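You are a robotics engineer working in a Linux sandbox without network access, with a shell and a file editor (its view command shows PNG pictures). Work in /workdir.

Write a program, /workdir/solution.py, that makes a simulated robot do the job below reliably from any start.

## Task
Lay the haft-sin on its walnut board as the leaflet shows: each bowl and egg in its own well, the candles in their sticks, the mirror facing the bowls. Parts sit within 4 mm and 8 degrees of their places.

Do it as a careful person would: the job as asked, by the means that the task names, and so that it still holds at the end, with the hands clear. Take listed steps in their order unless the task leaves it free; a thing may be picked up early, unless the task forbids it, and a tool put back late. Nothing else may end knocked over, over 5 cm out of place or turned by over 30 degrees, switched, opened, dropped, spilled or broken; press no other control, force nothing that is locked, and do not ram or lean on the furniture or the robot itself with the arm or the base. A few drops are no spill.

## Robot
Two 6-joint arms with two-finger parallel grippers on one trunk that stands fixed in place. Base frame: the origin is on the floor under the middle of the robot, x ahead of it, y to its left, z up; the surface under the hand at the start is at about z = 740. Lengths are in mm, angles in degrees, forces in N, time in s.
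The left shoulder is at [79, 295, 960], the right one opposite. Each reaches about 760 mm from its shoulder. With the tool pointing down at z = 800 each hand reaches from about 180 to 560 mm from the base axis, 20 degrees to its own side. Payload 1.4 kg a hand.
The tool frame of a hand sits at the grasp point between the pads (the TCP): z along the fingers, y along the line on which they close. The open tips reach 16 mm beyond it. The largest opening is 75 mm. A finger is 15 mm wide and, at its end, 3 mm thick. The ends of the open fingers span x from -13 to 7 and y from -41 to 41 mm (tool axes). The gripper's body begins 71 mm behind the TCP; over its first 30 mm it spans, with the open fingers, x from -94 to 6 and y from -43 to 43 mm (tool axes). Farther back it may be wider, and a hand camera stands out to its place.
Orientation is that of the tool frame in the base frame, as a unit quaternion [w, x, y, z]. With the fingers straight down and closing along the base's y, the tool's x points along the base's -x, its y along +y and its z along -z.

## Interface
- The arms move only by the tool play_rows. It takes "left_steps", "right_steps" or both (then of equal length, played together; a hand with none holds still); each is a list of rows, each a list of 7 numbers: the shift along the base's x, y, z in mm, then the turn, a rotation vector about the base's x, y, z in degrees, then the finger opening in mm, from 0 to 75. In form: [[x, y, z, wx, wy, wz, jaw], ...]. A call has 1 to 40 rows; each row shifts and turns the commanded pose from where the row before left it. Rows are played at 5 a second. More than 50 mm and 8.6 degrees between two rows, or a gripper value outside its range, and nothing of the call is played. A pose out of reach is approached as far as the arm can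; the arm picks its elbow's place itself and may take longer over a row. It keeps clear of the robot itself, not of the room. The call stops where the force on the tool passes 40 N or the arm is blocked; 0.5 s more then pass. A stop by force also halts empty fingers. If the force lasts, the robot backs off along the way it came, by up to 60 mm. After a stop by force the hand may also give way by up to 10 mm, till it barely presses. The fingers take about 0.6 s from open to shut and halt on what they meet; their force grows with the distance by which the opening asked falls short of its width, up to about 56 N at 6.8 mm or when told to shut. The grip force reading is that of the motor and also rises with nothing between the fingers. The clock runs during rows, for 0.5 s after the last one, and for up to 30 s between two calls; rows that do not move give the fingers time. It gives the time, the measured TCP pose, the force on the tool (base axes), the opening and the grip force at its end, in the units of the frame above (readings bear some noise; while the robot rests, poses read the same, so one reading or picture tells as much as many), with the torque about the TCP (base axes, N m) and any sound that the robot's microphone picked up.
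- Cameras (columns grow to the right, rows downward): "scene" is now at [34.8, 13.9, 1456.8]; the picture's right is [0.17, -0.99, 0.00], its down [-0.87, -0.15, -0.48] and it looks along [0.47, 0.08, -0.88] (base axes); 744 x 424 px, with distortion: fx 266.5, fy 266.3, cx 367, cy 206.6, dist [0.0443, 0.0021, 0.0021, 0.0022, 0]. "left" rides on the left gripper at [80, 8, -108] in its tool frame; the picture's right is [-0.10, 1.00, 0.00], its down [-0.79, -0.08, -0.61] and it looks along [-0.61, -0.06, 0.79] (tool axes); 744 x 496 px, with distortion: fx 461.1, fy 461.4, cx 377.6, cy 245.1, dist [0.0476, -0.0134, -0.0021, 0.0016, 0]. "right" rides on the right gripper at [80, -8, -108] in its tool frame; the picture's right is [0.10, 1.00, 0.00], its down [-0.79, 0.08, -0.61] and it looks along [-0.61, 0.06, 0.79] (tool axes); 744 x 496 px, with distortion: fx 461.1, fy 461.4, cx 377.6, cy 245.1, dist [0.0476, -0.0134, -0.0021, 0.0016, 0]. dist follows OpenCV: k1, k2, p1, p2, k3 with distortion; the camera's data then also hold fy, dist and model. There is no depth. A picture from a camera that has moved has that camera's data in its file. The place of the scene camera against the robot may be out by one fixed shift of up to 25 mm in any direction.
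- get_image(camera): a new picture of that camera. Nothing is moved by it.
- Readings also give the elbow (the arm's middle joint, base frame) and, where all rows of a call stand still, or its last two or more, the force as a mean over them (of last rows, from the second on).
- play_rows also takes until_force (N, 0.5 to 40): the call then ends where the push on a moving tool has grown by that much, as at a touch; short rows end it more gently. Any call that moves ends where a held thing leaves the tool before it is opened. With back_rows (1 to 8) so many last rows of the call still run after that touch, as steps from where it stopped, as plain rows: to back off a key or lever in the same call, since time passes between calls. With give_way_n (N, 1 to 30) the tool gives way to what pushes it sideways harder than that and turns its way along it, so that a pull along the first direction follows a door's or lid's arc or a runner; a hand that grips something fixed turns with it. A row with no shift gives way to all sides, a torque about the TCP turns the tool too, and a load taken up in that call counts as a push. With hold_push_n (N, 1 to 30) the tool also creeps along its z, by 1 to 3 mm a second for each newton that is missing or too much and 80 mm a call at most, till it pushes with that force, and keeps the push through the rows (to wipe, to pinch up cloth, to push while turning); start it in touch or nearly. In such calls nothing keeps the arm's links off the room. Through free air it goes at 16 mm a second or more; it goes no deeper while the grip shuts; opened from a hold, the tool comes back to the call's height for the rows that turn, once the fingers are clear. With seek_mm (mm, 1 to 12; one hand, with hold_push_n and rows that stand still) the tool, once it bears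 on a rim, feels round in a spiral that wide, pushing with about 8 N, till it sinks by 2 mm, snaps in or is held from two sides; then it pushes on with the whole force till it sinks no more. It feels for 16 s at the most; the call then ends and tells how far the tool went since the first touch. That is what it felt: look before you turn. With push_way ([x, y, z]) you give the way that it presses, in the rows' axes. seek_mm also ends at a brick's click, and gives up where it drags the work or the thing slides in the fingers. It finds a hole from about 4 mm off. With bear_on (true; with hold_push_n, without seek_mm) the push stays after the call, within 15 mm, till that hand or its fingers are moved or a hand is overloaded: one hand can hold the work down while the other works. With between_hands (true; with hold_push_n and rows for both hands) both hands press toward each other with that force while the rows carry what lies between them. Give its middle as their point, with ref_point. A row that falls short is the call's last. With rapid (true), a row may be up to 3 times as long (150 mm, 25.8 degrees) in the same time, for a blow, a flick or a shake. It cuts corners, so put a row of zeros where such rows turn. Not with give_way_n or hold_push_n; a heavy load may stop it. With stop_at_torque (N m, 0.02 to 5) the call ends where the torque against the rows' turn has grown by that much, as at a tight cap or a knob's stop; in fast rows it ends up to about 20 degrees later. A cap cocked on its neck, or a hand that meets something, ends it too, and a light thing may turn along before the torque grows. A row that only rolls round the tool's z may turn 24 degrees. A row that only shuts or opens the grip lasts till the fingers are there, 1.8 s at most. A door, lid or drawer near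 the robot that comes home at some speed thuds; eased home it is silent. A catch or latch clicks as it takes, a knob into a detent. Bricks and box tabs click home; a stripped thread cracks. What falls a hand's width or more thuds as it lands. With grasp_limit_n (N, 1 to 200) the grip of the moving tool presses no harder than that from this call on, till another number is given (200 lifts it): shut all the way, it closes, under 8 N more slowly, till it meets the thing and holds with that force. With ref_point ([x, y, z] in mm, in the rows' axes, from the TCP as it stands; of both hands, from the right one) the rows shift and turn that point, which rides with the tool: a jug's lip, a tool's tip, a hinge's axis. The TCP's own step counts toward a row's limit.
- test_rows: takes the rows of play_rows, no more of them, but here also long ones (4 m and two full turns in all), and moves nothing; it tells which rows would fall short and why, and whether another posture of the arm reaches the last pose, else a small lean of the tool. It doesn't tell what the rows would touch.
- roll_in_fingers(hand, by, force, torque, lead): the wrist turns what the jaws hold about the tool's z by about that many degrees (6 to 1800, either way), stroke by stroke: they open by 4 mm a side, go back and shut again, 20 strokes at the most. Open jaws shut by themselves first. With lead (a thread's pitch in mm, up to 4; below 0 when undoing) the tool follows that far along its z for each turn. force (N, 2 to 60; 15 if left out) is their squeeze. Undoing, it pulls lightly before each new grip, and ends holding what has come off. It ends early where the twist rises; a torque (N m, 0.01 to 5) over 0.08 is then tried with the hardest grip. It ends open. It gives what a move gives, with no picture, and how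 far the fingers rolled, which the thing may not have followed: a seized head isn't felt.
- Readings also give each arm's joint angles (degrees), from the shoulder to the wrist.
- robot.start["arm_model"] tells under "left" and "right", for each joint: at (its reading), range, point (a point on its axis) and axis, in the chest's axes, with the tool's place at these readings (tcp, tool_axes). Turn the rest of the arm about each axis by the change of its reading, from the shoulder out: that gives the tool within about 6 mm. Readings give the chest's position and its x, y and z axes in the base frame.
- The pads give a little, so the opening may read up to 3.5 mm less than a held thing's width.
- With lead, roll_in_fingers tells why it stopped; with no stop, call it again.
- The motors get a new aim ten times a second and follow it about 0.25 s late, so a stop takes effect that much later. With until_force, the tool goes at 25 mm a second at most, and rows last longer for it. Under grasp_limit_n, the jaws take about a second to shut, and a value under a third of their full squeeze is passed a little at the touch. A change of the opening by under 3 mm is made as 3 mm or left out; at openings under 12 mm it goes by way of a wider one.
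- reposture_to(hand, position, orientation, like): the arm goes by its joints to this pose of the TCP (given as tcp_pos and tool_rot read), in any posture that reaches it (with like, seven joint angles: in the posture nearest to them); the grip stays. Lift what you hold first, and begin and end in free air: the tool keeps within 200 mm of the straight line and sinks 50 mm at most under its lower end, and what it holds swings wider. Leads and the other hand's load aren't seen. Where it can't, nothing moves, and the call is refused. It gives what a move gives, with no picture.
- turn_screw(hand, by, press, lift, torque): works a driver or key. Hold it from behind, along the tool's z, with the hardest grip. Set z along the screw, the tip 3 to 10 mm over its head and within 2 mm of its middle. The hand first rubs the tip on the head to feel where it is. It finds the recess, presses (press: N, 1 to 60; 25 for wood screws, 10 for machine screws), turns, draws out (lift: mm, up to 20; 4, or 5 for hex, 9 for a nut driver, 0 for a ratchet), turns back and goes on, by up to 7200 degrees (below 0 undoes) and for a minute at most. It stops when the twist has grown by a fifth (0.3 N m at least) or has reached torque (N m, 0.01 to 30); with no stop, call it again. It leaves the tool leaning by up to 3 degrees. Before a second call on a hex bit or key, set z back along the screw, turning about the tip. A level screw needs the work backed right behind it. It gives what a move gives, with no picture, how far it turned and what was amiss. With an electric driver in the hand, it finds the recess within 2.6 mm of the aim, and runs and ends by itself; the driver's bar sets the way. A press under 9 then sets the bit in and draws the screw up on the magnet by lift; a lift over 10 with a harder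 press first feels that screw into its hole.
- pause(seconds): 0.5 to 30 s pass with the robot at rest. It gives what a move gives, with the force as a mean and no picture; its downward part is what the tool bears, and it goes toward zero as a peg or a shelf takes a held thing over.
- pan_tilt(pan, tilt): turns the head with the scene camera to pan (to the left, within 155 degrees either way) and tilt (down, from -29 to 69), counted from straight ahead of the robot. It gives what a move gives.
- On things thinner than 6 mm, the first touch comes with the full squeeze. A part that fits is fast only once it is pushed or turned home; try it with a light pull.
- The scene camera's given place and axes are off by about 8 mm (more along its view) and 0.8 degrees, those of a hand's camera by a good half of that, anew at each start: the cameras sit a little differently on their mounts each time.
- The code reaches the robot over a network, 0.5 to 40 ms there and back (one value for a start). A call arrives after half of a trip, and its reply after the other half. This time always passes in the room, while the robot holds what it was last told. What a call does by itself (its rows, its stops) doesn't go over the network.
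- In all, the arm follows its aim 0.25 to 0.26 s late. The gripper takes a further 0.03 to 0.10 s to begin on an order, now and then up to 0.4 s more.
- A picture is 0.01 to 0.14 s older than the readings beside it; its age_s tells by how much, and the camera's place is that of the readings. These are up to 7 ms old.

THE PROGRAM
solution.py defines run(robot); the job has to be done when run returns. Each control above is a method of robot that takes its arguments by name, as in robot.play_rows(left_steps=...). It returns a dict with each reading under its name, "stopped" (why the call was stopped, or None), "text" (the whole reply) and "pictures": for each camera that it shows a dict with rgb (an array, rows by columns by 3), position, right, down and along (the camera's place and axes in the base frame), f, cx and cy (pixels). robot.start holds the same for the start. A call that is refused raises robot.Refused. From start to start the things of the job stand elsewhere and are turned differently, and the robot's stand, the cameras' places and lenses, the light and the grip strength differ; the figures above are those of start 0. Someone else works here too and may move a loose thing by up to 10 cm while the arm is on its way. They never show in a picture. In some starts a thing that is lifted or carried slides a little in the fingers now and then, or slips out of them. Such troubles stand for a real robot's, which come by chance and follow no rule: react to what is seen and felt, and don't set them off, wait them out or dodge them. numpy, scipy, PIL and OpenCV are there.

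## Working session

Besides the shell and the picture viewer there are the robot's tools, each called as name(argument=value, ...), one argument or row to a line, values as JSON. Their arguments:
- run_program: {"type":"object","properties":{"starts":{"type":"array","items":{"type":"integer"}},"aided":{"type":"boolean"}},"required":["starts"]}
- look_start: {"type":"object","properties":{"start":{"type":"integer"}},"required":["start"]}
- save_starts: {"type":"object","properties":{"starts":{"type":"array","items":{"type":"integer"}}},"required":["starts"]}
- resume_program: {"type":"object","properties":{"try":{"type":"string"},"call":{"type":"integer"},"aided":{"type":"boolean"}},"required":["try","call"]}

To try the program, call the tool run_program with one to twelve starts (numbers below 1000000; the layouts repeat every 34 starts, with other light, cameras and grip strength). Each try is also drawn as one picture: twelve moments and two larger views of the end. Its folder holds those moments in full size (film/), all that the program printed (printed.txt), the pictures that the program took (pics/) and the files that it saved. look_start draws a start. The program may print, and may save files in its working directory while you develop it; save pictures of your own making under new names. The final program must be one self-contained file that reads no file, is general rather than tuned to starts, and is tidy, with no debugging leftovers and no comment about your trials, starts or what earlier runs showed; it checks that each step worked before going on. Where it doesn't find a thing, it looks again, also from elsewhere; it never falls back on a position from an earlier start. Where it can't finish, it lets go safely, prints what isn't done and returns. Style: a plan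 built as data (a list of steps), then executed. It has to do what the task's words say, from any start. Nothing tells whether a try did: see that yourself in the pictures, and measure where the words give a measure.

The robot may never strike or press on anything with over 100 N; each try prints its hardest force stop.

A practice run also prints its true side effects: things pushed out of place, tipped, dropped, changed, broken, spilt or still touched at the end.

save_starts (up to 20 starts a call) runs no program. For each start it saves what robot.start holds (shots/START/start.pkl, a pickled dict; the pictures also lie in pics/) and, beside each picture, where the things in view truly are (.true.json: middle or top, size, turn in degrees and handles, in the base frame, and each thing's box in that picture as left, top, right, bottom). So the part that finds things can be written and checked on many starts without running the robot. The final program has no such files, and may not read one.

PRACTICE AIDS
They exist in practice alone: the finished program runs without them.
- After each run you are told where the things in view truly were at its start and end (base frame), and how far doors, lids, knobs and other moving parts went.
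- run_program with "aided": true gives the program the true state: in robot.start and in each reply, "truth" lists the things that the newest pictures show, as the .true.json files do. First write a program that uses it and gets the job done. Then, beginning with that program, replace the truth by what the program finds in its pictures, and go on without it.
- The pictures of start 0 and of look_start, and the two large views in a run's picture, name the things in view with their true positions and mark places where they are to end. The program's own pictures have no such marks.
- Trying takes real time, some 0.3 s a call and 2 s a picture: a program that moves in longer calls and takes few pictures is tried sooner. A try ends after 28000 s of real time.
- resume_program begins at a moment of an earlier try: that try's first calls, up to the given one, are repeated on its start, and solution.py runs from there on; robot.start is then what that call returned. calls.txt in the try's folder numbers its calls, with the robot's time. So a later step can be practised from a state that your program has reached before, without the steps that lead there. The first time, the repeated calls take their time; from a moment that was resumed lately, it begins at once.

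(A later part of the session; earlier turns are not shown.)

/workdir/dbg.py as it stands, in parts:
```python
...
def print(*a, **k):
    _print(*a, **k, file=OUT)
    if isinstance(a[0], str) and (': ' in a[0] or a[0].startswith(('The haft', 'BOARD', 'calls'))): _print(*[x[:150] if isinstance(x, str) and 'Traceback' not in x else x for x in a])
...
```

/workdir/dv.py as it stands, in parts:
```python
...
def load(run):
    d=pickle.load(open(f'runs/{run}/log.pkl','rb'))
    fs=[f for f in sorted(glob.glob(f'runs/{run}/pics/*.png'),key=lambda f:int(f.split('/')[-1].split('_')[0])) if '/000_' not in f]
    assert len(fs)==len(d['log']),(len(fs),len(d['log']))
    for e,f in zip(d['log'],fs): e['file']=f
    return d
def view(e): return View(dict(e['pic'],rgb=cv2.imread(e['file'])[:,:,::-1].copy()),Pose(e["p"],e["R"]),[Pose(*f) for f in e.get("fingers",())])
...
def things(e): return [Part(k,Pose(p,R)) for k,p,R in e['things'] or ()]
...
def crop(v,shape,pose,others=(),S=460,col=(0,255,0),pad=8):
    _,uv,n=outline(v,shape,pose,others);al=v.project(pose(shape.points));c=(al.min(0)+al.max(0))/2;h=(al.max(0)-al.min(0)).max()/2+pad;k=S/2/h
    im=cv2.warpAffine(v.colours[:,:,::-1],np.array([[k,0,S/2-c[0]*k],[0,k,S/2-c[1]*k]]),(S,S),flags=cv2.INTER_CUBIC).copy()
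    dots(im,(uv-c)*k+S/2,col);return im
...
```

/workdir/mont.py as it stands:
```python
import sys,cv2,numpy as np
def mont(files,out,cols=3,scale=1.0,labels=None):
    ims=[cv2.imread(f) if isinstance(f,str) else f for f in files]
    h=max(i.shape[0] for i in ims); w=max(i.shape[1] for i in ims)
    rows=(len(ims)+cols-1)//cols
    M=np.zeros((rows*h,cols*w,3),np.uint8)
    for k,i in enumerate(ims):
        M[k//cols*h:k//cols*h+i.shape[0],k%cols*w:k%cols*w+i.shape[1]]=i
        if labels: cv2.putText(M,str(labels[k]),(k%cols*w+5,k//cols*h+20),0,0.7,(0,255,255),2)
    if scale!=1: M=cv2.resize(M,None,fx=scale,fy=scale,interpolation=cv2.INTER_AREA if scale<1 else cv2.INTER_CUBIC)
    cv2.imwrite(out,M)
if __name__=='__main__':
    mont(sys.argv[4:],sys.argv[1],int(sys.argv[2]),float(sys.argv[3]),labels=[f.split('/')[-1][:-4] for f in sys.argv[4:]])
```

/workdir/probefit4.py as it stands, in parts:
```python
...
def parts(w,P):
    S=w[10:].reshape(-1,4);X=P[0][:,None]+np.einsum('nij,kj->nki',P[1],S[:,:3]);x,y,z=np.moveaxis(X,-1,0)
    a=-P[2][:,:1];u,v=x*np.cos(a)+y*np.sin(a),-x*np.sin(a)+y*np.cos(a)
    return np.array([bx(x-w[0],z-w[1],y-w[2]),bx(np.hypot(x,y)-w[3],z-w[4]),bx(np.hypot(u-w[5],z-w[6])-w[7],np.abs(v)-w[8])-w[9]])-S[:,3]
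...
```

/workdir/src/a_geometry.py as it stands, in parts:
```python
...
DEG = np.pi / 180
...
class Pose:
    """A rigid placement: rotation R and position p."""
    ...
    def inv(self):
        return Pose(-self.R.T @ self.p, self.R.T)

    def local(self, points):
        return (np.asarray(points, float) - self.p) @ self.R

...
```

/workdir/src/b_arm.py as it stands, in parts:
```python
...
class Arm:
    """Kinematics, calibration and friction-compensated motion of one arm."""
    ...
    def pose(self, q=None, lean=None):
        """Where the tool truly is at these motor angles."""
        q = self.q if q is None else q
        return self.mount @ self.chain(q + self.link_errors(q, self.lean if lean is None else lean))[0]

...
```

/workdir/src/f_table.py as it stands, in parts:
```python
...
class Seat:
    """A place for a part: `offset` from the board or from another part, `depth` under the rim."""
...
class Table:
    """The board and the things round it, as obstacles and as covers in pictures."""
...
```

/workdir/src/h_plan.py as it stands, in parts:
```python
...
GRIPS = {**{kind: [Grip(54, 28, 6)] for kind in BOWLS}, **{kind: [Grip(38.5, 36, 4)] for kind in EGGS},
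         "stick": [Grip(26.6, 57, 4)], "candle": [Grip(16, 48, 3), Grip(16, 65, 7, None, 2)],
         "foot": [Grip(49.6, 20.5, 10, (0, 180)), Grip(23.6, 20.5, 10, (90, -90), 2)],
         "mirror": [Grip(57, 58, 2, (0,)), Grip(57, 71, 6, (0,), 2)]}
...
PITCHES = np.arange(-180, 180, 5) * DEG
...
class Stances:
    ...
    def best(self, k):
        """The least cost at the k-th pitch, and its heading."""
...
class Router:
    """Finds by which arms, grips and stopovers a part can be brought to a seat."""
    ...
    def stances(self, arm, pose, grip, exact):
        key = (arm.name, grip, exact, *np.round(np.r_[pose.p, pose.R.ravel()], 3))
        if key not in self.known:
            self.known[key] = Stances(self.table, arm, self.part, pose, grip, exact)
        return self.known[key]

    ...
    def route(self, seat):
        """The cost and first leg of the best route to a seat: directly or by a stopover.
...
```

View /workdir/v/m.png

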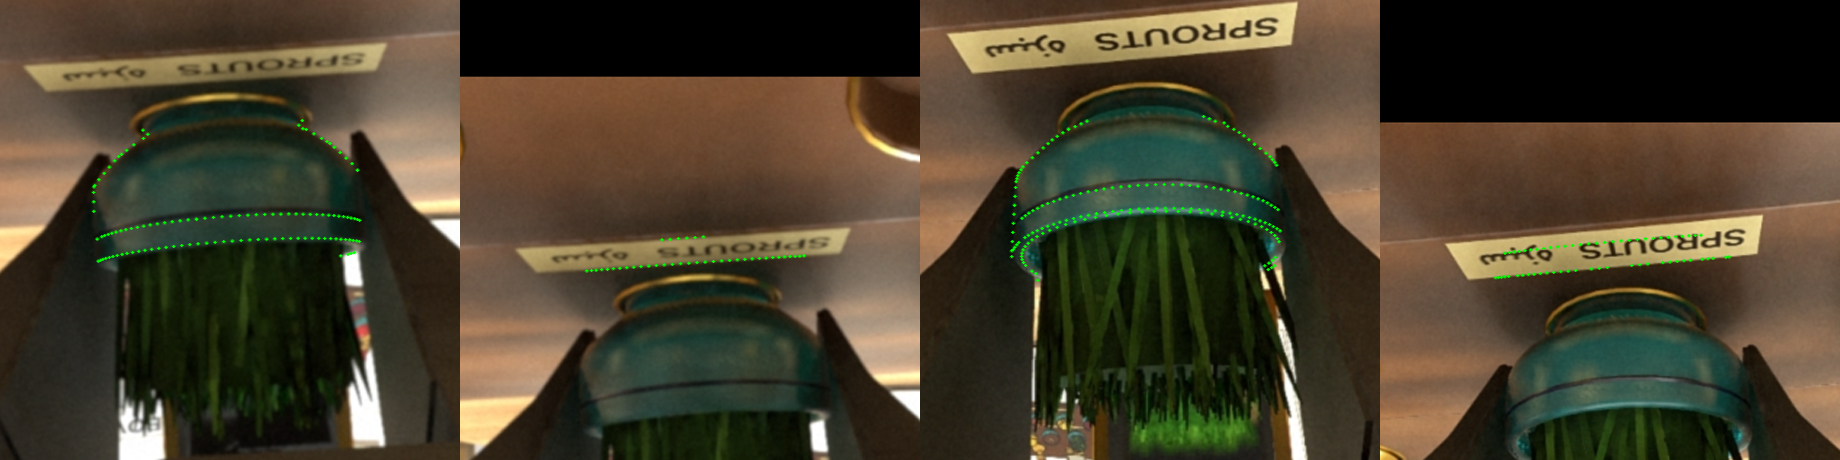

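```bash
cd /workdir && for f in runs/02[0-8]_start*/log.txt; do awk -v f=$f '/^== .* foot /{p=$5" "$6$7$8} /^refit foot/{r=$0} /^grasp foot/{g=$0; getline; getline; print substr(f,6,13), p, "|", substr(r,11,22), "|", substr(g,11), "|", substr($0,1,50)}' $f; done | sed 's/Grip(width=//; s/height=//; s/depth=//' | cut -c1-190 | tail -60
```

```text
021_start102/ 40 23.6,20.5,10, |  [ 1.6  0.9 -0.1] [ 0. |  [-0.3 -0.9 -1. ] [ 0.1  0.1 -0.1] 1.22 23.8 | gripped foot [-0.8  0.   0.7] [-0.5 -0.   0.1] 0.8
021_start110/ 15 49.6,20.5,10, |  [ 0.2  0.2 -0. ] [-0. |  [-0.1 -0.7  0.4] [-0.2 -0.5 -0.1] 0.74 49.8 | gripped foot [-1.   0.1  0.5] [-0.1 -0.9  0.1] 0.9
021_start110/ 10 49.6,20.5,10, |  [-0.4  0.3 -0.1] [ 0. |  [-0.4 -0.3  0.2] [-0.2 -0.2  0.1] 1.0 49.8 | gripped foot [-0.5  0.6  0.3] [ 0.1 -0.6  0.3] 0.8
022_start104/ 20 49.6,20.5,10, |  [ 0.3  0.4 -0. ] [ 0. |  [ 0.1 -0.6  0.3] [ 0.2 -0.7  0. ] 0.56 49.7 | gripped foot [-2.7 -0.6  0.3] [-0.2 -0.2 -0.2] 0.8
022_start104/ 30 49.6,20.5,10, |  [ 0.4  0.  -0.2] [ 0. |  [ 1.2 -0.4  0.9] [-0.2 -0.5 -0.2] 1.0 49.7 | gripped foot [-0.9  0.   0.7] [ 0.2 -0.1 -0.2] 0.8
022_start107/ 30 23.6,20.5,10, |  [ 0.8 -0.8 -0. ] [ 0. |  [ 1.6 -0.1  0.5] [ 0.5 -1.  -0.1] 1.14 23.8 | gripped foot [-2.4  1.8  0.3] [-0.5  0.1 -0.1] 0.7
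022_start107/ 25 49.6,20.5,10, |  [ 0.7 -0.3 -0.4] [-0. |  [ 0.1  0.4 -0.9] [ 0.1  0.  -0. ] 0.66 49.7 | gripped foot [-0.8  0.2  0.6] [ 0.2 -0.2  0.1] 0.8
022_start110/ 15 49.6,20.5,10, |  [0.3 0.  0. ] [-0.  - |  [ 0.2 -0.4  0.5] [-0.1 -0.6  0. ] 0.58 49.8 | gripped foot [-0.7  0.5 -0.3] [ 0.1 -0.9  0.3] 0.9
022_start120/ 15 49.6,20.5,10, |  [ 0.2  0.3 -0.2] [-0. |  [ 0.  -0.4 -0.2] [-0.1 -0.3 -0.1] 1.38 49.7 | gripped foot [-1.8  0.8  0. ] [-0.  -0.9  0.1] 0.8
022_start120/ 15 49.6,20.5,10, |  [ 0.1  0.  -0.2] [-0. |  [ 1.7 -0.7  1.3] [-0.4 -0.4  0.1] 1.58 49.7 | gripped foot [-0.9 -0.   0.5] [ 0.3 -0.9  0.4] 0.7
022_start188/ 20 49.6,20.5,10, |  [ 0.3 -0.  -0.1] [-0. |  [ 1.4 -0.   1.2] [ 0.3 -1.   0.2] 0.93 49.5 | gripped foot [-2.6  0.8  0. ] [-0.2 -0.2 -0.3] 0.8
022_start188/ 15 49.6,20.5,10, |  [ 0.   0.  -0.2] [-0. |  [ 0.7  0.6 -0.1] [-0.3 -0.5 -0.1] 1.06 49.5 | gripped foot [-0.9  2.   0.4] [ 0.3 -1.  -0.2] 0.8
022_start194/ 30 23.6,20.5,10, |  [ 0.7 -0.3 -0. ] [-0. |  [0.4 0.3 0.5] [ 0.1 -0.4  0.2] 0.36 23.8 | gripped foot [-1.9  1.1  0.2] [-0.3 -0.1 -0.3] 0.8
022_start194/ 30 49.6,20.5,10, |  [ 0.7 -0.3 -0.2] [ 0. |  [ 1.  -0.3  0.7] [-0.3 -0.9  0.1] 1.22 49.7 | gripped foot [-0.6 -0.   0.4] [ 0.2  0.1 -0.1] 0.7
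022_start198/ 25 49.6,20.5,10, |  [-0.3  0.2 -0.1] [-0. |  [ 0.6 -0.1  0.3] [-0.2 -0.5  0. ] 0.39 49.7 | gripped foot [-1.4 -0.   1.6] [-0.1 -0.2 -0.1] 0.9
022_start200/ 30 49.6,20.5,10, |  [ 1.  -0.1 -0.1] [ 0. |  [ 1.   0.1 -0. ] [ 0.2 -0.3  0. ] 0.54 49.8 | gripped foot [-1.   1.   1.4] [-0.1  0.2 -0.2] 0.9
024_start120/ 20 49.6,20.5,10, |  [ 0.3  0.1 -0.2] [-0. |  [1.5 0.3 1.3] [ 0.1 -0.5 -0.1] 1.21 49.7 | gripped foot [-2.6  1.1  0.3] [ 0.  -0.4  0.5] 0.8
024_start120/ 15 49.6,20.5,10, |  [ 0.1 -0.1 -0.5] [-0. |  [ 1.2  0.1 -0. ] [-0.3 -0.2  0.1] 1.03 49.7 | gripped foot [-0.9  1.7  0.1] [ 0.2 -0.6  0.3] 0.8
024_start188/ 15 49.6,20.5,10, |  [-0.1 -0.  -0.1] [-0. |  [-0.1 -0.6  0. ] [-0.   0.2 -0.1] 1.16 49.5 | gripped foot [-2.5 -0.1 -0.3] [-0.  -0.7 -0.1] 0.8
024_start188/ 15 49.6,20.5,10, |  [ 0.1  0.  -0.4] [-0. |  [ 0.9 -0.6  0. ] [-0.3 -0.2 -0.2] 1.0 49.5 | gripped foot [-1.1 -0.   0.5] [ 0.2 -0.6  0.3] 0.8
024_start198/ 25 49.6,20.5,10, |  [ 0.2  0.1 -0.1] [-0. |  [1.6 0.3 0.6] [-0.1 -0.7  0.1] 1.1 49.9 | gripped foot [-0.9  1.3  1.1] [-0.2 -0.2 -0.4] 0.9
024_start200/ 30 49.6,20.5,10, |  [ 1.  -0.2 -0.3] [-0. |  [-1.1 -0.3 -0.5] [ 0.1 -0.2  0.1] 1.31 54.3 | #35 c123 look_at  [-0.2  0.4 -0.1] [ 0.1 -0.1 -0. 
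024_start200/ 25 23.6,20.5,10, |  [-0.   0.6  0.1] [ 0. |  [ 0.2 -0.6  0.2] [ 0.  -0.1  0.1] 0.69 23.7 | gripped foot [-1.1  0.1 -0.1] [0.1 0.5 0.2] 0.82
024_start212/ 15 49.6,20.5,10, |  [-0.1  0.2 -0.2] [-0. |  [2.  0.  1.3] [ 0.  -0.6  0.1] 1.65 49.7 | gripped foot [-1.9  0.3  0.1] [-0.3 -0.6  0. ] 0.7
024_start231/ 25 49.6,20.5,10, |  [ 0.7  0.  -0. ] [ 0. |  [ 0.3 -0.4 -0.3] [ 0.1 -0.4 -0.1] 0.82 49.8 | gripped foot [-2.  -1.2  0.6] [-0.2 -0.2 -0.3] 0.8
027_start316/ 25 49.6,20.5,10, |  [ 0.2  0.1 -0.5] [-0. |  [ 0.8 -0.9 -0.1] [-0.1 -0.7 -0.1] 0.97 49.6 | gripped foot [-1.   0.3  0.8] [-0.3 -0.  -0.1] 0.8
028_start318/ 35 49.6,20.5,10, |  [ 0.3 -0.  -0.3] [-0. |  [0.3 0.3 1.2] [ 0.  -0.3 -0.2] 0.73 49.6 | gripped foot [-1.8  0.5  0.6] [0.  0.2 0.2] 0.85
028_start319/ 30 49.6,20.5,10, |  [ 2.5 -0.8 -1. ] [-0. |  [-0.3 -0.4 -0.9] [-0.   0.1 -0.1] 0.62 49.8 | gripped foot [-1.1  0.1  0.1] [-0.4 -0.1 -0. ] 0.9
028_start320/ 35 49.6,20.5,10, |  [ 0.9 -0.  -0.1] [ 0. |  [-0.3 -0.1 -0.1] [ 0.1  0.  -0.1] 0.66 49.9 | gripped foot [-1.3 -0.   0.7] [-0.1  0.   0.2] 0.8
028_start321/ 40 49.6,20.5,10, |  [ 0.6 -0.6 -0.1] [-0. |  [0.8 0.3 1.7] [ 0.1 -0.3  0. ] 1.36 49.9 | gripped foot [-2.5  0.6 -0.2] [-0.3 -0.  -0.2] 0.7
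028_start322/ 25 23.6,20.5,10, |  [ 0.8 -0.2 -0.1] [0.  |  [ 0.4 -0.5 -0.1] [-0.  -0.3  0. ] 0.82 23.7 | gripped foot [-0.5 -0.3  0.7] [-0.1  0.2 -0.1] 0.7
028_start323/ 30 49.6,20.5,10, |  [ 0.7 -0.6 -0.5] [0.  |  [ 1.  -1.3  0.5] [ 0.1 -0.3 -0.1] 1.15 49.7 | gripped foot [-1.5 -0.   0.1] [-0.5 -0.2 -0.2] 0.8
028_start324/ 20 49.6,20.5,10, |  [ 0.3 -0.   0. ] [-0. |  [ 0.5 -0.9  0.3] [ 0.1 -0.3 -0.1] 1.13 49.6 | gripped foot [-2.7 -0.1  0.8] [-0.2 -0.5  0.1] 0.8
028_start324/ 15 49.6,20.5,10, |  [ 0.2 -0.1 -0.3] [ 0. |  [ 1.6 -0.4  0.7] [-0.3 -0.4  0. ] 1.17 49.6 | gripped foot [-1.  -0.1  0.5] [ 0.3 -0.8  0.2] 0.7
028_start325/ right 3049.6,20.5, |  [ 1.   0.3 -0.3] [-0. |  [ 1.3 -0.   0.6] [-0.  -0.5  0.1] 1.65 49.6 | gripped foot [-0.5  0.3  0.6] [-0.2 -0.1 -0.1] 0.8
028_start325/ 30 49.6,20.5,10, |  [5.  2.1 2. ] [-0. -0 |  [-0.1 -0.6 -0.3] [-0.  -0.5 -0.2] 0.91 54.0 | #112 c368 look_at 
028_start325/ 30 49.6,20.5,10, |  [ 1.  -0.5  0.4] [-1. |  [-0.1  0.2 -0.6] [-0.1 -0.2 -0.1] 1.25 49.6 | gripped foot [-0.2  0.6 -0. ] [-0.7  0.3 -0.5] 0.8
028_start325/ 40 49.6,20.5,10, |  [ 0.4 -0.  -0.1] [-0. |  [ 1.4  1.1 -0. ] [-0.5 -0.1  0.1] 1.22 54.4 | #130 c426 look_at  [-0.5  0.5  0. ] [0.1 0.  0. ] 
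028_start325/ 40 49.6,20.5,10, |  [ 1.7  0.1 -0.3] [ 0. |  [ 1.  -0.3  1.8] [-0.3 -0.4  0.1] 0.52 49.6 | gripped foot [-2. -1.  1.] [0.7 1.2 0. ] 0.81
028_start325/ 40 49.6,20.5,10, |  [ 1.4 -0.2 -0.2] [ 0. |  [ 0.7 -0.6  1.3] [-0.3 -0.2  0.1] 1.41 50.0 | gripped foot [-0.7 -1.5  0.8] [0.9 1.2 1.1] 0.85
028_start325/ 45 49.6,20.5,10, |  [ 0.7  0.  -0.4] [0.  |  [ 1.1 -0.6  0.2] [ 0.4 -0.3 -0.1] 1.23 50.0 | gripped foot [-0.3  0.   0.3] [-0.1 -0.3  0.2] 0.7
028_start325/ 40 49.6,20.5,10, |  [ 1.  -0.2 -0.5] [-0. |  [-0.8  0.1 -1.5] [-0.2 -0.2 -0.3] 1.47 54.4 | #160 c531 look_at  [ 0.  -0.2 -0.2] [ 0.  -0.1  0.
028_start325/ 10 49.6,20.5,10, |  [-0.3 -0.3 -0.2] [-0. |  [-0.3 -0.4  0.8] [-0.2  0.3 -0.1] 1.06 49.6 | gripped foot [-0.6 -1.1  0.4] [ 0.  -0.7  0.5] 0.8
028_start326/ 30 49.6,20.5,10, |  [ 0.9 -0.  -0.3] [-0. |  [1.1 1.2 1.2] [-0.1 -0.6  0.1] 1.51 49.8 | gripped foot [-0.4  2.5  0.4] [-0.1  0.3  0.4] 0.9
028_start327/ 40 49.6,20.5,10, |  [ 1.  -0.2 -0.4] [ 0. |  [0.9 0.3 1.4] [ 0.3 -0.3 -0. ] 0.98 49.9 | gripped foot [-1.5  0.5 -0. ] [-0.3  0.  -0.2] 0.8
028_start328/ 35 49.6,20.5,10, |  [ 0.7 -0.  -0.3] [ 0. |  [1.  0.1 1. ] [ 0.2 -0.3 -0. ] 1.04 49.9 | gripped foot [-1.   0.6  0.5] [-0.3  0.  -0.2] 0.8
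028_start329/ 40 49.6,20.5,10, |  [ 0.9 -0.4 -0.1] [-0. |  [0.9 1.3 0.9] [ 0.1 -0.2  0. ] 0.94 49.9 | gripped foot [-3.3  2.   0.2] [ 0.3 -0.1  0.2] 0.7
```

```bash
cd /workdir && export OMP_NUM_THREADS=1 && grep -n "^==\|: " runs/028_start325/log.txt | cut -c1-140 | sed 's/Grip(width=//; s/headings.*spare=//' | tail -62; cat plantest.py | head -40
```

```text
64:== left stick stick left 55 26.6, height=57, depth=4, 20) left stick 0 10
86:left stick: the stick isn't seen to come up; trying again
104:Putting back the stick: the stick isn't seen to come up
113:== left stick stick right 15 26.6, height=57, depth=4, 20) stopover 0 0
171:== left stick stick left 25 26.6, height=57, depth=4, 20) left stick 0 1
227:== right stick stick right 35 26.6, height=57, depth=4, 20) right stick 0 3
241:STOPPED 183 stopped in row 6 (right hand): the held thing left the tool; the commanded pose is now the measured one
242:right stick: the right arm was stopped: stopped in row 6 (right hand): the held thing left the tool; the commanded pose is now the measu
253:== right stick yellow egg right 20 38.5, height=36, depth=4, 20) stopover 0 0
291:== right stick foot right 30 49.6, height=20.5, depth=10, 20) stopover 0 2
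322:== right stick stick right 65 26.6, height=57, depth=4, 20) right stick 0 35
393:== foot yellow egg right 20 38.5, height=36, depth=4, 20) stopover 0 0
429:== foot foot right 30 49.6, height=20.5, depth=10, 20) stopover 0 3
433:foot: the grip missed the foot; trying again
442:== foot foot right 30 49.6, height=20.5, depth=10, 20) stopover 0 9
491:== foot foot left 40 49.6, height=20.5, depth=10, 20) foot 0 7
495:foot: the grip missed the foot; trying again
504:== foot foot left 40 49.6, height=20.5, depth=10, 20) foot 0 13
523:foot: the foot isn't seen to come up; trying again
536:Putting back the foot: the foot isn't seen to come up
547:== foot foot left 40 49.6, height=20.5, depth=10, 20) foot 0 19
553:STOPPED 473 stopped in row 4 (left hand): the held thing left the tool; the commanded pose is now the measured one
554:foot: the left arm was stopped: stopped in row 4 (left hand): the held thing left the tool; the commanded pose is now the measured one; 
565:== foot foot right 45 49.6, height=20.5, depth=10, 20) foot 0 23
586:foot: there is no free way; trying again
609:== foot foot left 40 49.6, height=20.5, depth=10, 20) foot 0 24
613:foot: the grip missed the foot; trying again
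624:foot: too many tries have failed
625:== left candle candle right 65 16, height=65, depth=7, 20) left candle 0 14
690:== right candle candle right 35 16, height=48, depth=3, 20) right candle 0 2
754:mirror: the foot isn't in place
755:== apple apple left 30 54, height=28, depth=6, 20) apple 0 2
806:== sprouts sprouts left 25 54, height=28, depth=6, 20) sprouts 0 1
917:== samanu samanu left 30 54, height=28, depth=6, 20) samanu 0 2
984:== pink egg pink egg right 30 38.5, height=36, depth=4, 20) stopover 0 1
1030:== pink egg pink egg left 35 38.5, height=36, depth=4, 20) pink egg 0 3
1069:== yellow egg yellow egg right 35 38.5, height=36, depth=4, 20) yellow egg 0 3
1102:== senjed senjed left 25 54, height=28, depth=6, 20) senjed 0 0
1105:senjed: the senjed isn't where it was; trying again
1115:== senjed senjed left 35 54, height=28, depth=6, 20) senjed 0 2
1230:== coins foot right 10 49.6, height=20.5, depth=10, 20) stopover 0 3
1268:coins: too many tries have failed
1269:== sumac sumac left 15 54, height=28, depth=6, 20) sumac 0 0
1322:== garlic garlic left 15 54, height=28, depth=6, 20) garlic 0 0
1380:foot: the foot can't be reached
1381:mirror: the foot isn't in place
1382:== coins coins left 20 54, height=28, depth=6, 20) coins 0 0
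1460:foot: the foot can't be reached
1461:mirror: the foot isn't in place
1481:Not done: foot, mirror
from dv import *
import time
def world(s):
    class Rb: start=pickle.load(open(f'shots/{s}/start.pkl','rb'))
    T=[]
    for c in('scene','left','right'):
        j=json.load(open(f'shots/{s}/pics/000_{c}.true.json'));j=j if isinstance(j,list) else j['things']
        for t in j:
            if not any(u['name']==t['name'] and u['centre']==t['centre'] for u in T): T.append(t)
    B=[t for t in T if 'board' in t['name']][0];tb=Table(Pose.upright(np.array(B['centre'])+[0,0,11],(B['yaw']+90)*DEG))
    for t in T:
        if t['name'] in KIND: tb.add(Part(KIND[t['name']],tpose(t)))
    return tb,[Arm(Rb,h) for h in('left','right')]
def txt(tb,p,l):
    t=f"{p.kind[:3]}:{l.arm.name[0]}{l.pitch/DEG:.0f}"+"'"*(l.grip.cost>0)+('' if l.seat.depth else f'@{l.seat.offset.p[0]:.0f},{l.seat.offset.p[1]:.0f}')
    for w,pose,h in(('P',p.pose,l.pick_heading),('S',l.seat.pose,l.place_heading)):
        tool=grasp_pose(pose,l.grip,l.pitch,h);e=l.arm.solve(tool.p,tool.R)[2]/DEG
        tools=comings(tool)+goings(tool);op=spare_opening(l.grip)
        g,u=min([(min(hand_distance(x,op,u.pose(u.shape.skin)) for x in tools),u.kind) for u in tb.things(p)])
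        if g<7: t+=f"[{w}{g:.0f}{u[:4]}]"
        if e<52: t+=f"[{w}e{e:.0f}]"
    return t
def carry(tb,p,l):
    a=l.arm;tool=grasp_pose(p.pose,l.grip,l.pitch,l.pick_heading);a.load=p;a.hold=tool.inv()@p.pose;a.width=l.grip.width
    st=tool.raised(14+(16 if tb.holder_of(p) else 0));a.q=a.solve(st.p,st.R);goal=grasp_pose(l.seat.pose,l.grip,l.pitch,l.place_heading).raised(l.seat.depth+15)
    try: path,gaps=plan_path(tb,a,goal,a.width)
    finally: a.load=None
    P=np.array([(a.pose(q)@a.hold)(p.shape.points)[:,2].min() for q in path]);X=np.array([a.pose(q).p for q in path])
    fall=P-tb.grounded(X[:,:2])[:,2];ds=np.r_[0,norm(np.diff(X,axis=0),axis=1)];return fall,ds,X,gaps
if __name__=='__main__':
  F=[];im=[]
  for s in range(int(sys.argv[1]),34,int(sys.argv[2])):
    tb,A=world(s);t0=time.time();o=[];fl=[];pic=np.full((400,1000,3),255,np.uint8);px=lambda x:np.int32(np.c_[500-(x[:,1]-tb.pose.p[1]),200-(x[:,0]-tb.pose.p[0])])
    for u in tb.things(): cv2.polylines(pic,[px(u.pose(ring(u.shape.radius,0)))],True,(0,0,0))
    cv2.polylines(pic,[px(tb.pose([[-115,-170,0],[115,-170,0],[115,170,0],[-115,170,0]]))],True,(0,0,0))
    for st in PLAN:
        base=tb if st.base is None else tb.part_in(st.base);seat=Seat(st.name,base,Pose(st.offset),st.depth);n=0
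        while not tb.part_in(st.name) and n<6:
            try: p,l=plan_move(tb,A,st.kind,seat);fall,ds,X,gaps=carry(tb,p,l)
            except Trouble as e: o.append(str(e).upper() if 'found' not in str(e) else '');break
```

```bash
cd /workdir && export OMP_NUM_THREADS=1 && sed -n 565,610p runs/028_start325/log.txt | cut -c1-120; cat > t3.py <<'E'
from dv import *
d=load('028_start325');e=d['log'][-1]
class Rb: start=d['start']
A=[Arm(Rb,h) for h in('left','right')]
tb=Table(Pose(*e['board']))
for t in things(e):
    if 'holder' in t.kind: tb.holders.append(t)
    else:
        tb.parts.append(t)
        if t.kind not in('foot','mirror'): t.seat=Seat(t.kind,tb,tb.pose.inv()@t.pose,8)
    print(t.kind,tb.pose.local(t.pose.p),t.pose.yaw/DEG,t.pose.tilt/DEG)
print(tb.pose.p,tb.pose.yaw/DEG)
foot=[t for t in tb.parts if t.kind=='foot'][0];seat=Seat('foot',tb,Pose((82,0,-8)),8)
R=Router(tb,A,foot);print(R.route(seat))
for a in A:
  for g in GRIPS['foot']:
    p,s=R.stances(a,foot.pose,g,False),R.stances(a,seat.pose,g,True)
    print(a.name,g.width,[(round(PITCHES[k]/DEG),round(min(p.best(k)[0],999)),round(min(s.bounds[k],999)),round(min(s.best(k)[0],999))) for k in range(len(PITCHES)) if s.bounds[k]<1e3])
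E
python t3.py
```

```text
== foot foot right 45 Grip(width=49.6, height=20.5, depth=10, headings=(0, 180), cost=0, spare=20) foot 0 23
#148 c483 pick foot [-0.2 -0.3 -0.2] [-0.1  0.   0. ] 443.0
refit foot [ 0.7  0.  -0.4] [0.  0.  0.2] 0.95
grasp foot [ 1.1 -0.6  0.2] [ 0.4 -0.3 -0.1] 1.23 50.0
#149 c490 pick foot [ 0.3 -0.   0.1] [ 0.  -0.  -0.1] 262.0
gripped foot [-0.3  0.   0.3] [-0.1 -0.3  0.2] 0.73
#150 c492 lift foot [ 0. -0.  0.] [0.2 0.1 0.1] 286.0
hold foot [-0.7  0.1  0.3] [ 0.2 -1.9 -0.2] 0.78
hold+ foot [ 1.  -0.   0.2] [ 0.3  3.6 -0.3] 0.8
lifted foot 8.51
#151 c494 lift foot [ 0.1 -0.3 -0. ] [0.1 0.2 0.1] 284.0
hold foot [-0.1  0.1  0.3] [ 0.2  0.  -0.2] 0.87
lifted foot 8.4
#152 c496 lift foot [ 0.1 -0.3  0. ] [0.  0.2 0.1] 280.0
hold foot [-0.5  0.1  0.2] [ 0.1 -1.6 -0.2] 0.77
hold+ foot [ 8.   0.1 -3.3] [ 0.1 22.3 -0.3] 0.88
lifted foot 13.37
#153 c498 lift foot [ 0.2 -0.2 -0. ] [ 0.1  0.1 -0. ] 312.0
hold foot [-0.3  0.1  0.4] [ 0.  -0.3  0.1] 0.79
hold+ foot [-1.2  0.1  1.5] [ 0.  -1.3 -0.1] 0.83
lifted foot 3.36
foot: there is no free way; trying again
#154 c500 lift foot [ 0.3 -0.  -0.1] [ 0.   0.1 -0. ] 308.0
hold foot [-0.4  0.1  0.6] [-0.  -0.  -0.2] 0.87
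lifted foot 3.55
#155 c502 aim foot
hold foot [-0.8 -0.4  0.8] [ 0.  -2.4 -0.3] 0.81
aim stopover [ -5.2 -11.5  -0.2] [-2.1 -0.1 -0.2] 12.56
#156 c504 aim foot
hold foot [-1.2 -0.5  1.1] [ 0.  -3.  -0.2] 0.83
aim stopover [-0.5 -0.6  0. ] [ 1.2 -0.5  0.4] 1.07
  lower  [0.3 1.  2.4] [ 1.6 -0.6  0.5] -0.66 -1.2 -3.1 0.2
  lower  [0.  0.2 0.4] [ 1.5 -0.5  0.4] 0.0 -2.0 -2.5 1.3
  lower  [0.  0.1 0.3] [ 1.4 -0.4  0.4] 2.49 -1.5 -2.6 3.2
  lower  [0.1 0.1 0.2] [ 1.5 -0.5  0.4] 5.38 -3.0 -1.6 2.8
  lower  [ 0.5  0.4 -0.1] [ 1.5 -0.6  0.4] 7.07 -2.2 -2.0 4.0
#157 c515 look_at  [-0.2  0.1 -0.1] [ 0.  -0.1 -0.1] 477.0
candidate foot [-82.5 -36.1  -1.9] [ 0.  -0.  -8.5] 0.39 0.96 1.0
fallen foot [-80.8 -35.3  -3.6] [ -4.7  -1.9 171.8] 0.25 0.97 1.0 3.38
FOUND foot [-82.5 -36.1  11.8] 0.0 0.9552591717233705
#158 c517 look_at  [-0.   0.1  0.2] [ 0.1 -0.1 -0.1] 499.0
candidate foot [-83.  -36.6  -0.5] [ 0.  -0.  -8.2] 0.53 0.93 1.0
fallen foot [-82.2 -36.7  -0.3] [ -3.9  -0.6 171.8] 0.41 0.93 1.0 2.63
FOUND foot [-83.  -36.6  11.8] 0.0 0.9295454545454545
== foot foot left 40 Grip(width=49.6, height=20.5, depth=10, headings=(0, 180), cost=0, spare=20) foot 0 24
#159 c520 pick foot [-0.3  0.2 -0.4] [-0.   0.   0.1] 397.0
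yellow egg [   2.77 -143.47   -7.95] 1.81334916266511e-06 0.0002111756949809702
foot [  13.37 -240.93  -17.64] 0.3904779455659043 0.0009969042198862644
apple [ 3.55 80.15 -8.01] -1.8240519226411672e-06 8.979653364463965e-05
coins [-72.36 -39.05  -8.16] 7.776791593453193e-07 0.00042663403127894337
garlic [-72.58 119.44  -8.13] -5.035666386360715e-06 5.137561190624746e-05
pink egg [  3.8  142.23  -7.97] 3.077534673174539e-06 0.0002479371016651773
sumac [-72.18  39.57  -8.35] 8.02927605391371e-06 0.0005349612408410896
samanu [  3.95 -79.9   -8.18] 2.1852976602534852e-06 0.0003737734825876528
candle [ 77.4  112.54  43.97] -1.9799417781473927e-06 9.581683716671154e-05
mirror [ 108.96 -315.31  -18.  ] 3.204345259134676 0.0
stick [  78.82 -112.31   -7.94] 4.3523390161740864e-07 0.00017901172028341445
candle [  78.9  -112.05   44.06] 8.96459238348435e-08 1.4489019236708837e-05
sprouts [ 3.72 -0.22 -7.99] 2.1124107440912207e-06 3.439552993561516e-05
senjed [ -71.98 -120.63   -8.01] 5.40441735740136e-06 4.054301277681712e-05
stick [ 77.98 112.81  -7.96] -7.52099822579968e-07 0.00012361156459260282
candle holder [  92.1  -237.85  -17.62] 2.290831771101946e-08 0.0
mirror holder [ 108.96 -315.31  -18.  ] 3.204345259134676 0.0
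candle holder [ 103.22 -395.54  -19.8 ] 7.213765940454511e-06 0.0
[510.  57. 762.] 0.0
(inf, Leg(cost=inf, arm=None, grip=None, pitch=None, pick_heading=None, seat=None, place_heading=None))
left 49.6 [(30, 999, 7, 8), (35, 999, 1, 50), (40, 999, 2, 999), (45, 999, 2, 999), (50, 999, 3, 999), (55, 999, 4, 999), (60, 999, 5, 999), (65, 999, 6, 999), (70, 999, 7, 999)]
left 23.6 [(55, 999, 56, 999), (60, 999, 39, 999), (65, 999, 29, 999), (70, 999, 23, 999)]
right 49.6 [(45, 2, 30, 999), (50, 7, 8, 999), (55, 999, 4, 999), (60, 999, 5, 999), (65, 999, 6, 999), (70, 999, 8, 999)]
right 23.6 [(65, 999, 74, 999), (70, 999, 38, 999)]
```

```bash
cd /workdir && export OMP_NUM_THREADS=1 && cat > t3.py <<'E'
from dv import *
L=load('028_start325')['log'];ims=[]
for i in (150,151,152,153,154,155,156):
    e=L[i];v=view(e);T=things(e);part=T[e['load']]
    ims.append(crop(v,part.shape,part.pose,[t for t in T if t is not part],pad=30))
mont(ims,'v/m.png',4,1,[str(i) for i in range(150,157)])
E
python t3.py
```

```text
(no output)
```

View /workdir/v/m.png

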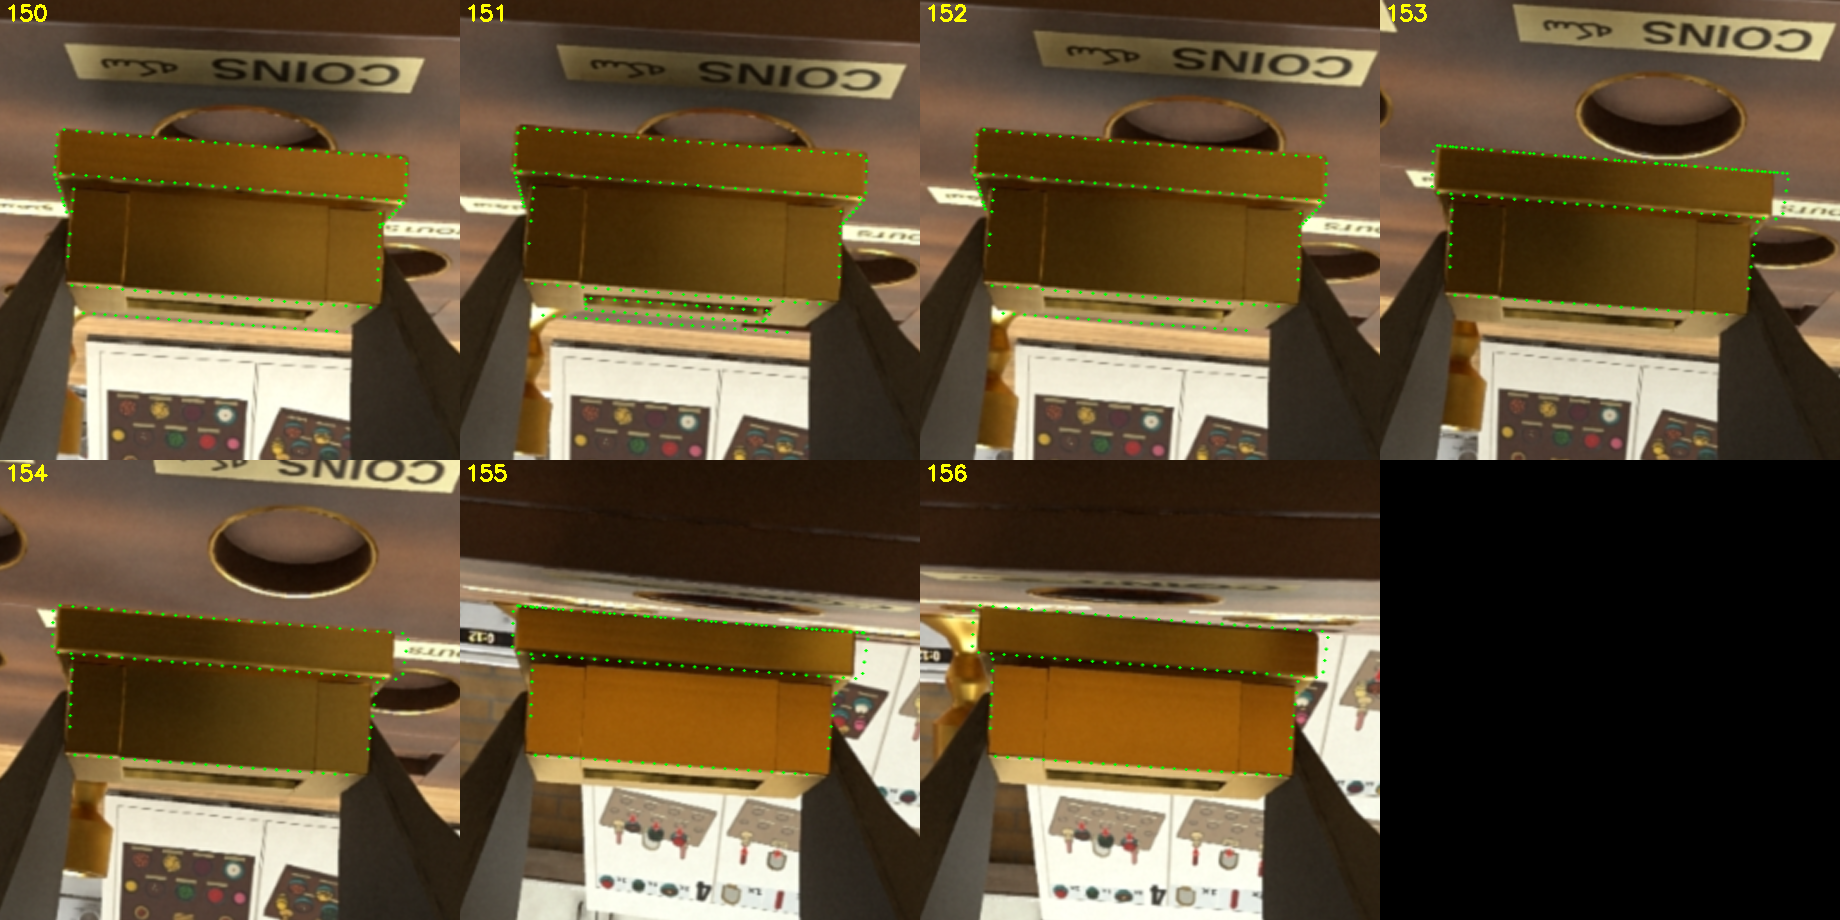

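```bash
cd /workdir && cat > t4.py <<'E'
import glob,re
for f in sorted(glob.glob('runs/02[0-8]_start*/log.txt')):
    prev=None;share=None;pic=None
    for l in open(f):
        if l.startswith('#'): pic=l.split()[0]+' '+l.split()[2]
        if l.startswith('gripped'): prev=share=float(l.split()[-1])
        if l.startswith('hold '): prev=share;share=float(l.split()[-1])
        if l.startswith('hold+'):
            o=float(l.split()[-1])
            if o>max(share+.08,.45):
                n=[float(x) for x in re.findall(r'-?\d+\.\d*',l)]
                if abs(n[0])+abs(n[2])>5 or abs(n[4])>5: print(f[5:17],pic,l.split('[')[0][6:],'prev',prev,'now',share,'->',o,n[0],n[2],n[4])
                share=o
E
python t4.py
```

```text
021_start110 #109 aim yellow egg  prev 0.42 now 0.33 -> 0.78 -1.2 14.0 21.9
022_start104 #98 aim samanu  prev 0.55 now 0.62 -> 0.71 -0.8 8.6 2.0
022_start107 #124 aim coins  prev 0.77 now 0.41 -> 0.81 2.6 11.0 -2.0
022_start120 #48 aim candle  prev 0.76 now 0.72 -> 1.0 -5.8 4.6 -5.6
022_start120 #53 aim candle  prev 0.87 now 0.49 -> 0.71 -18.5 7.0 -20.2
022_start120 #57 standoff candle  prev 0.65 now 0.78 -> 0.94 12.4 -6.5 4.7
022_start120 #66 aim candle  prev 0.0 now 0.48 -> 0.76 -11.7 15.0 14.3
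022_start120 #67 aim candle  prev 0.76 now 0.39 -> 0.57 -9.0 16.4 -2.3
022_start188 #55 aim candle  prev 0.77 now 0.55 -> 1.0 -6.7 5.3 -5.9
022_start188 #60 aim candle  prev 0.84 now 0.5 -> 0.65 -15.7 6.9 -16.9
022_start188 #105 aim candle  prev 0.43 now 0.38 -> 0.58 5.1 38.4 -24.6
022_start188 #269 aim candle  prev 0.33 now 0.38 -> 0.68 10.8 -14.3 10.7
022_start188 #285 aim candle  prev 0.58 now 0.44 -> 0.6 -0.5 -3.4 12.2
022_start188 #286 aim candle  prev 0.6 now 0.22 -> 0.56 0.7 -16.6 15.1
022_start188 #296 aim candle  prev 0.66 now 0.47 -> 0.63 -20.8 25.0 -25.2
022_start188 #299 aim candle  prev 0.63 now 0.6 -> 0.76 5.8 -21.2 0.9
022_start188 #304 aim candle  prev 0.82 now 0.77 -> 0.86 1.1 3.0 10.5
022_start188 #312 aim candle  prev 0.75 now 0.27 -> 0.74 -30.2 5.3 -14.1
022_start188 #319 aim candle  prev 0.66 now 0.65 -> 0.82 -2.4 -9.2 -8.7
022_start188 #327 aim candle  prev 0.69 now 0.62 -> 0.78 -12.0 6.7 -4.6
022_start188 #457 aim candle  prev 0.43 now 0.47 -> 0.93 -0.0 -13.9 -8.7
022_start188 #459 aim candle  prev 0.95 now 0.75 -> 0.9 -6.2 -10.4 -14.1
022_start188 #461 aim candle  prev 0.83 now 0.72 -> 0.87 -2.6 -6.3 -11.3
022_start188 #464 standoff candle  prev 0.8 now 0.78 -> 1.0 1.7 -3.1 -7.2
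022_start188 #512 aim candle  prev 0.54 now 0.59 -> 0.9 9.2 9.9 10.2
022_start188 #520 aim candle  prev 0.56 now 0.4 -> 0.66 4.2 -12.2 13.1
022_start188 #522 aim candle  prev 0.52 now 0.48 -> 0.57 -17.9 -16.0 25.5
022_start188 #523 aim candle  prev 0.57 now 0.4 -> 0.54 -3.0 -2.8 4.2
022_start188 #524 aim candle  prev 0.54 now 0.41 -> 0.51 -3.3 -4.1 7.0
022_start188 #565 aim candle  prev 0.41 now 0.5 -> 0.65 6.7 -9.6 9.5
022_start188 #573 aim candle  prev 0.48 now 0.39 -> 0.5 4.2 -17.6 17.0
022_start188 #577 aim candle  prev 0.76 now 0.75 -> 0.93 3.1 -9.0 5.6
022_start188 #619 standoff sprouts  prev 0.7 now 0.57 -> 0.65 5.8 -7.2 1.8
022_start188 #620 aim sprouts  prev 0.65 now 0.49 -> 0.68 -5.5 5.5 -3.3
022_start188 #627 standoff sprouts  prev 0.74 now 0.57 -> 0.68 5.4 -5.7 3.0
022_start188 #628 aim sprouts  prev 0.68 now 0.54 -> 0.75 -5.8 6.1 -3.2
022_start188 #633 standoff sprouts  prev 0.71 now 0.58 -> 0.67 5.9 -6.3 3.2
022_start188 #634 aim sprouts  prev 0.67 now 0.47 -> 0.66 -5.6 7.3 -1.1
022_start188 #643 aim sprouts  prev 0.65 now 0.55 -> 0.65 -5.0 7.8 1.8
022_start200 #44 aim candle  prev 0.85 now 0.54 -> 1.0 -6.5 4.4 -8.6
022_start200 #52 aim candle  prev 0.58 now 0.56 -> 0.7 -16.2 2.2 -16.8
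022_start200 #55 standoff candle  prev 0.62 now 0.56 -> 0.85 -18.3 10.8 -3.5
022_start200 #58 aim candle  prev 0.6 now 0.53 -> 0.68 30.5 -19.2 31.3
022_start200 #59 aim candle  prev 0.68 now 0.47 -> 0.73 3.2 -1.1 20.7
022_start200 #62 standoff candle  prev 0.71 now 0.58 -> 0.8 -4.7 1.2 3.5
022_start200 #64 aim candle  prev 0.73 now 0.74 -> 0.83 4.3 -11.3 -6.5
022_start200 #67 aim candle  prev 0.71 now 0.58 -> 0.69 1.1 -8.4 -15.4
022_start200 #68 aim candle  prev 0.69 now 0.62 -> 0.9 -1.2 6.6 4.5
022_start200 #69 aim candle  prev 0.9 now 0.68 -> 0.81 0.0 -2.0 6.1
022_start200 #72 standoff candle  prev 0.66 now 0.55 -> 0.67 -2.0 -1.6 -15.5
022_start200 #77 standoff candle  prev 0.71 now 0.7 -> 0.87 -20.3 10.9 -8.5
022_start200 #81 standoff candle  prev 0.44 now 0.73 -> 0.89 7.0 -3.5 -4.1
022_start200 #83 aim candle  prev 0.6 now 0.51 -> 0.61 7.8 -4.0 7.9
022_start200 #101 aim candle  prev 0.94 now 0.47 -> 0.89 19.9 -36.6 32.0
024_start198 #89 standoff sprouts  prev 0.74 now 0.76 -> 0.88 2.1 0.4 5.7
024_start200 #78 aim apple  prev 0.69 now 0.49 -> 0.84 3.0 4.6 -1.5
024_start200 #84 aim sprouts  prev 0.78 now 0.46 -> 0.8 2.5 3.4 -1.5
024_start200 #130 aim sumac  prev 0.71 now 0.28 -> 0.79 4.1 14.6 0.6
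027_start316 #105 carry mirror  prev 0.81 now 0.58 -> 0.89 2.8 6.2 -0.5
028_start319 #161 aim sprouts  prev 0.65 now 0.6 -> 0.68 1.3 -4.3 -1.1
028_start319 #163 standoff sprouts  prev 0.68 now 0.59 -> 0.97 36.0 7.3 18.6
028_start319 #168 lift sprouts  prev 0.22 now 0.3 -> 0.48 5.7 7.4 4.3
028_start319 #250 carry senjed  prev 0.72 now 0.57 -> 0.72 1.7 -4.8 -2.2
028_start320 #139 carry samanu  prev 0.76 now 0.3 -> 0.74 3.6 2.9 -2.4
028_start322 #39 carry stick  prev 0.83 now 0.55 -> 0.71 -2.1 4.4 3.0
028_start324 #47 lift stick  prev 0.76 now 0.66 -> 0.78 3.2 3.3 -1.3
028_start324 #220 carry pink egg  prev 0.73 now 0.6 -> 0.78 -2.6 7.4 1.6
028_start325 #152 lift foot  prev 0.87 now 0.77 -> 0.88 8.0 -3.3 22.3
028_start325 #297 aim senjed  prev 0.73 now 0.6 -> 0.78 -1.4 4.9 2.7
028_start327 #165 carry pink egg  prev 0.89 now 0.74 -> 0.87 -4.8 3.5 -10.1
028_start327 #166 carry pink egg  prev 0.87 now 0.71 -> 0.8 3.4 -2.9 9.2
028_start329 #153 standoff sprouts  prev 0.69 now 0.64 -> 0.79 44.8 7.0 33.4
```

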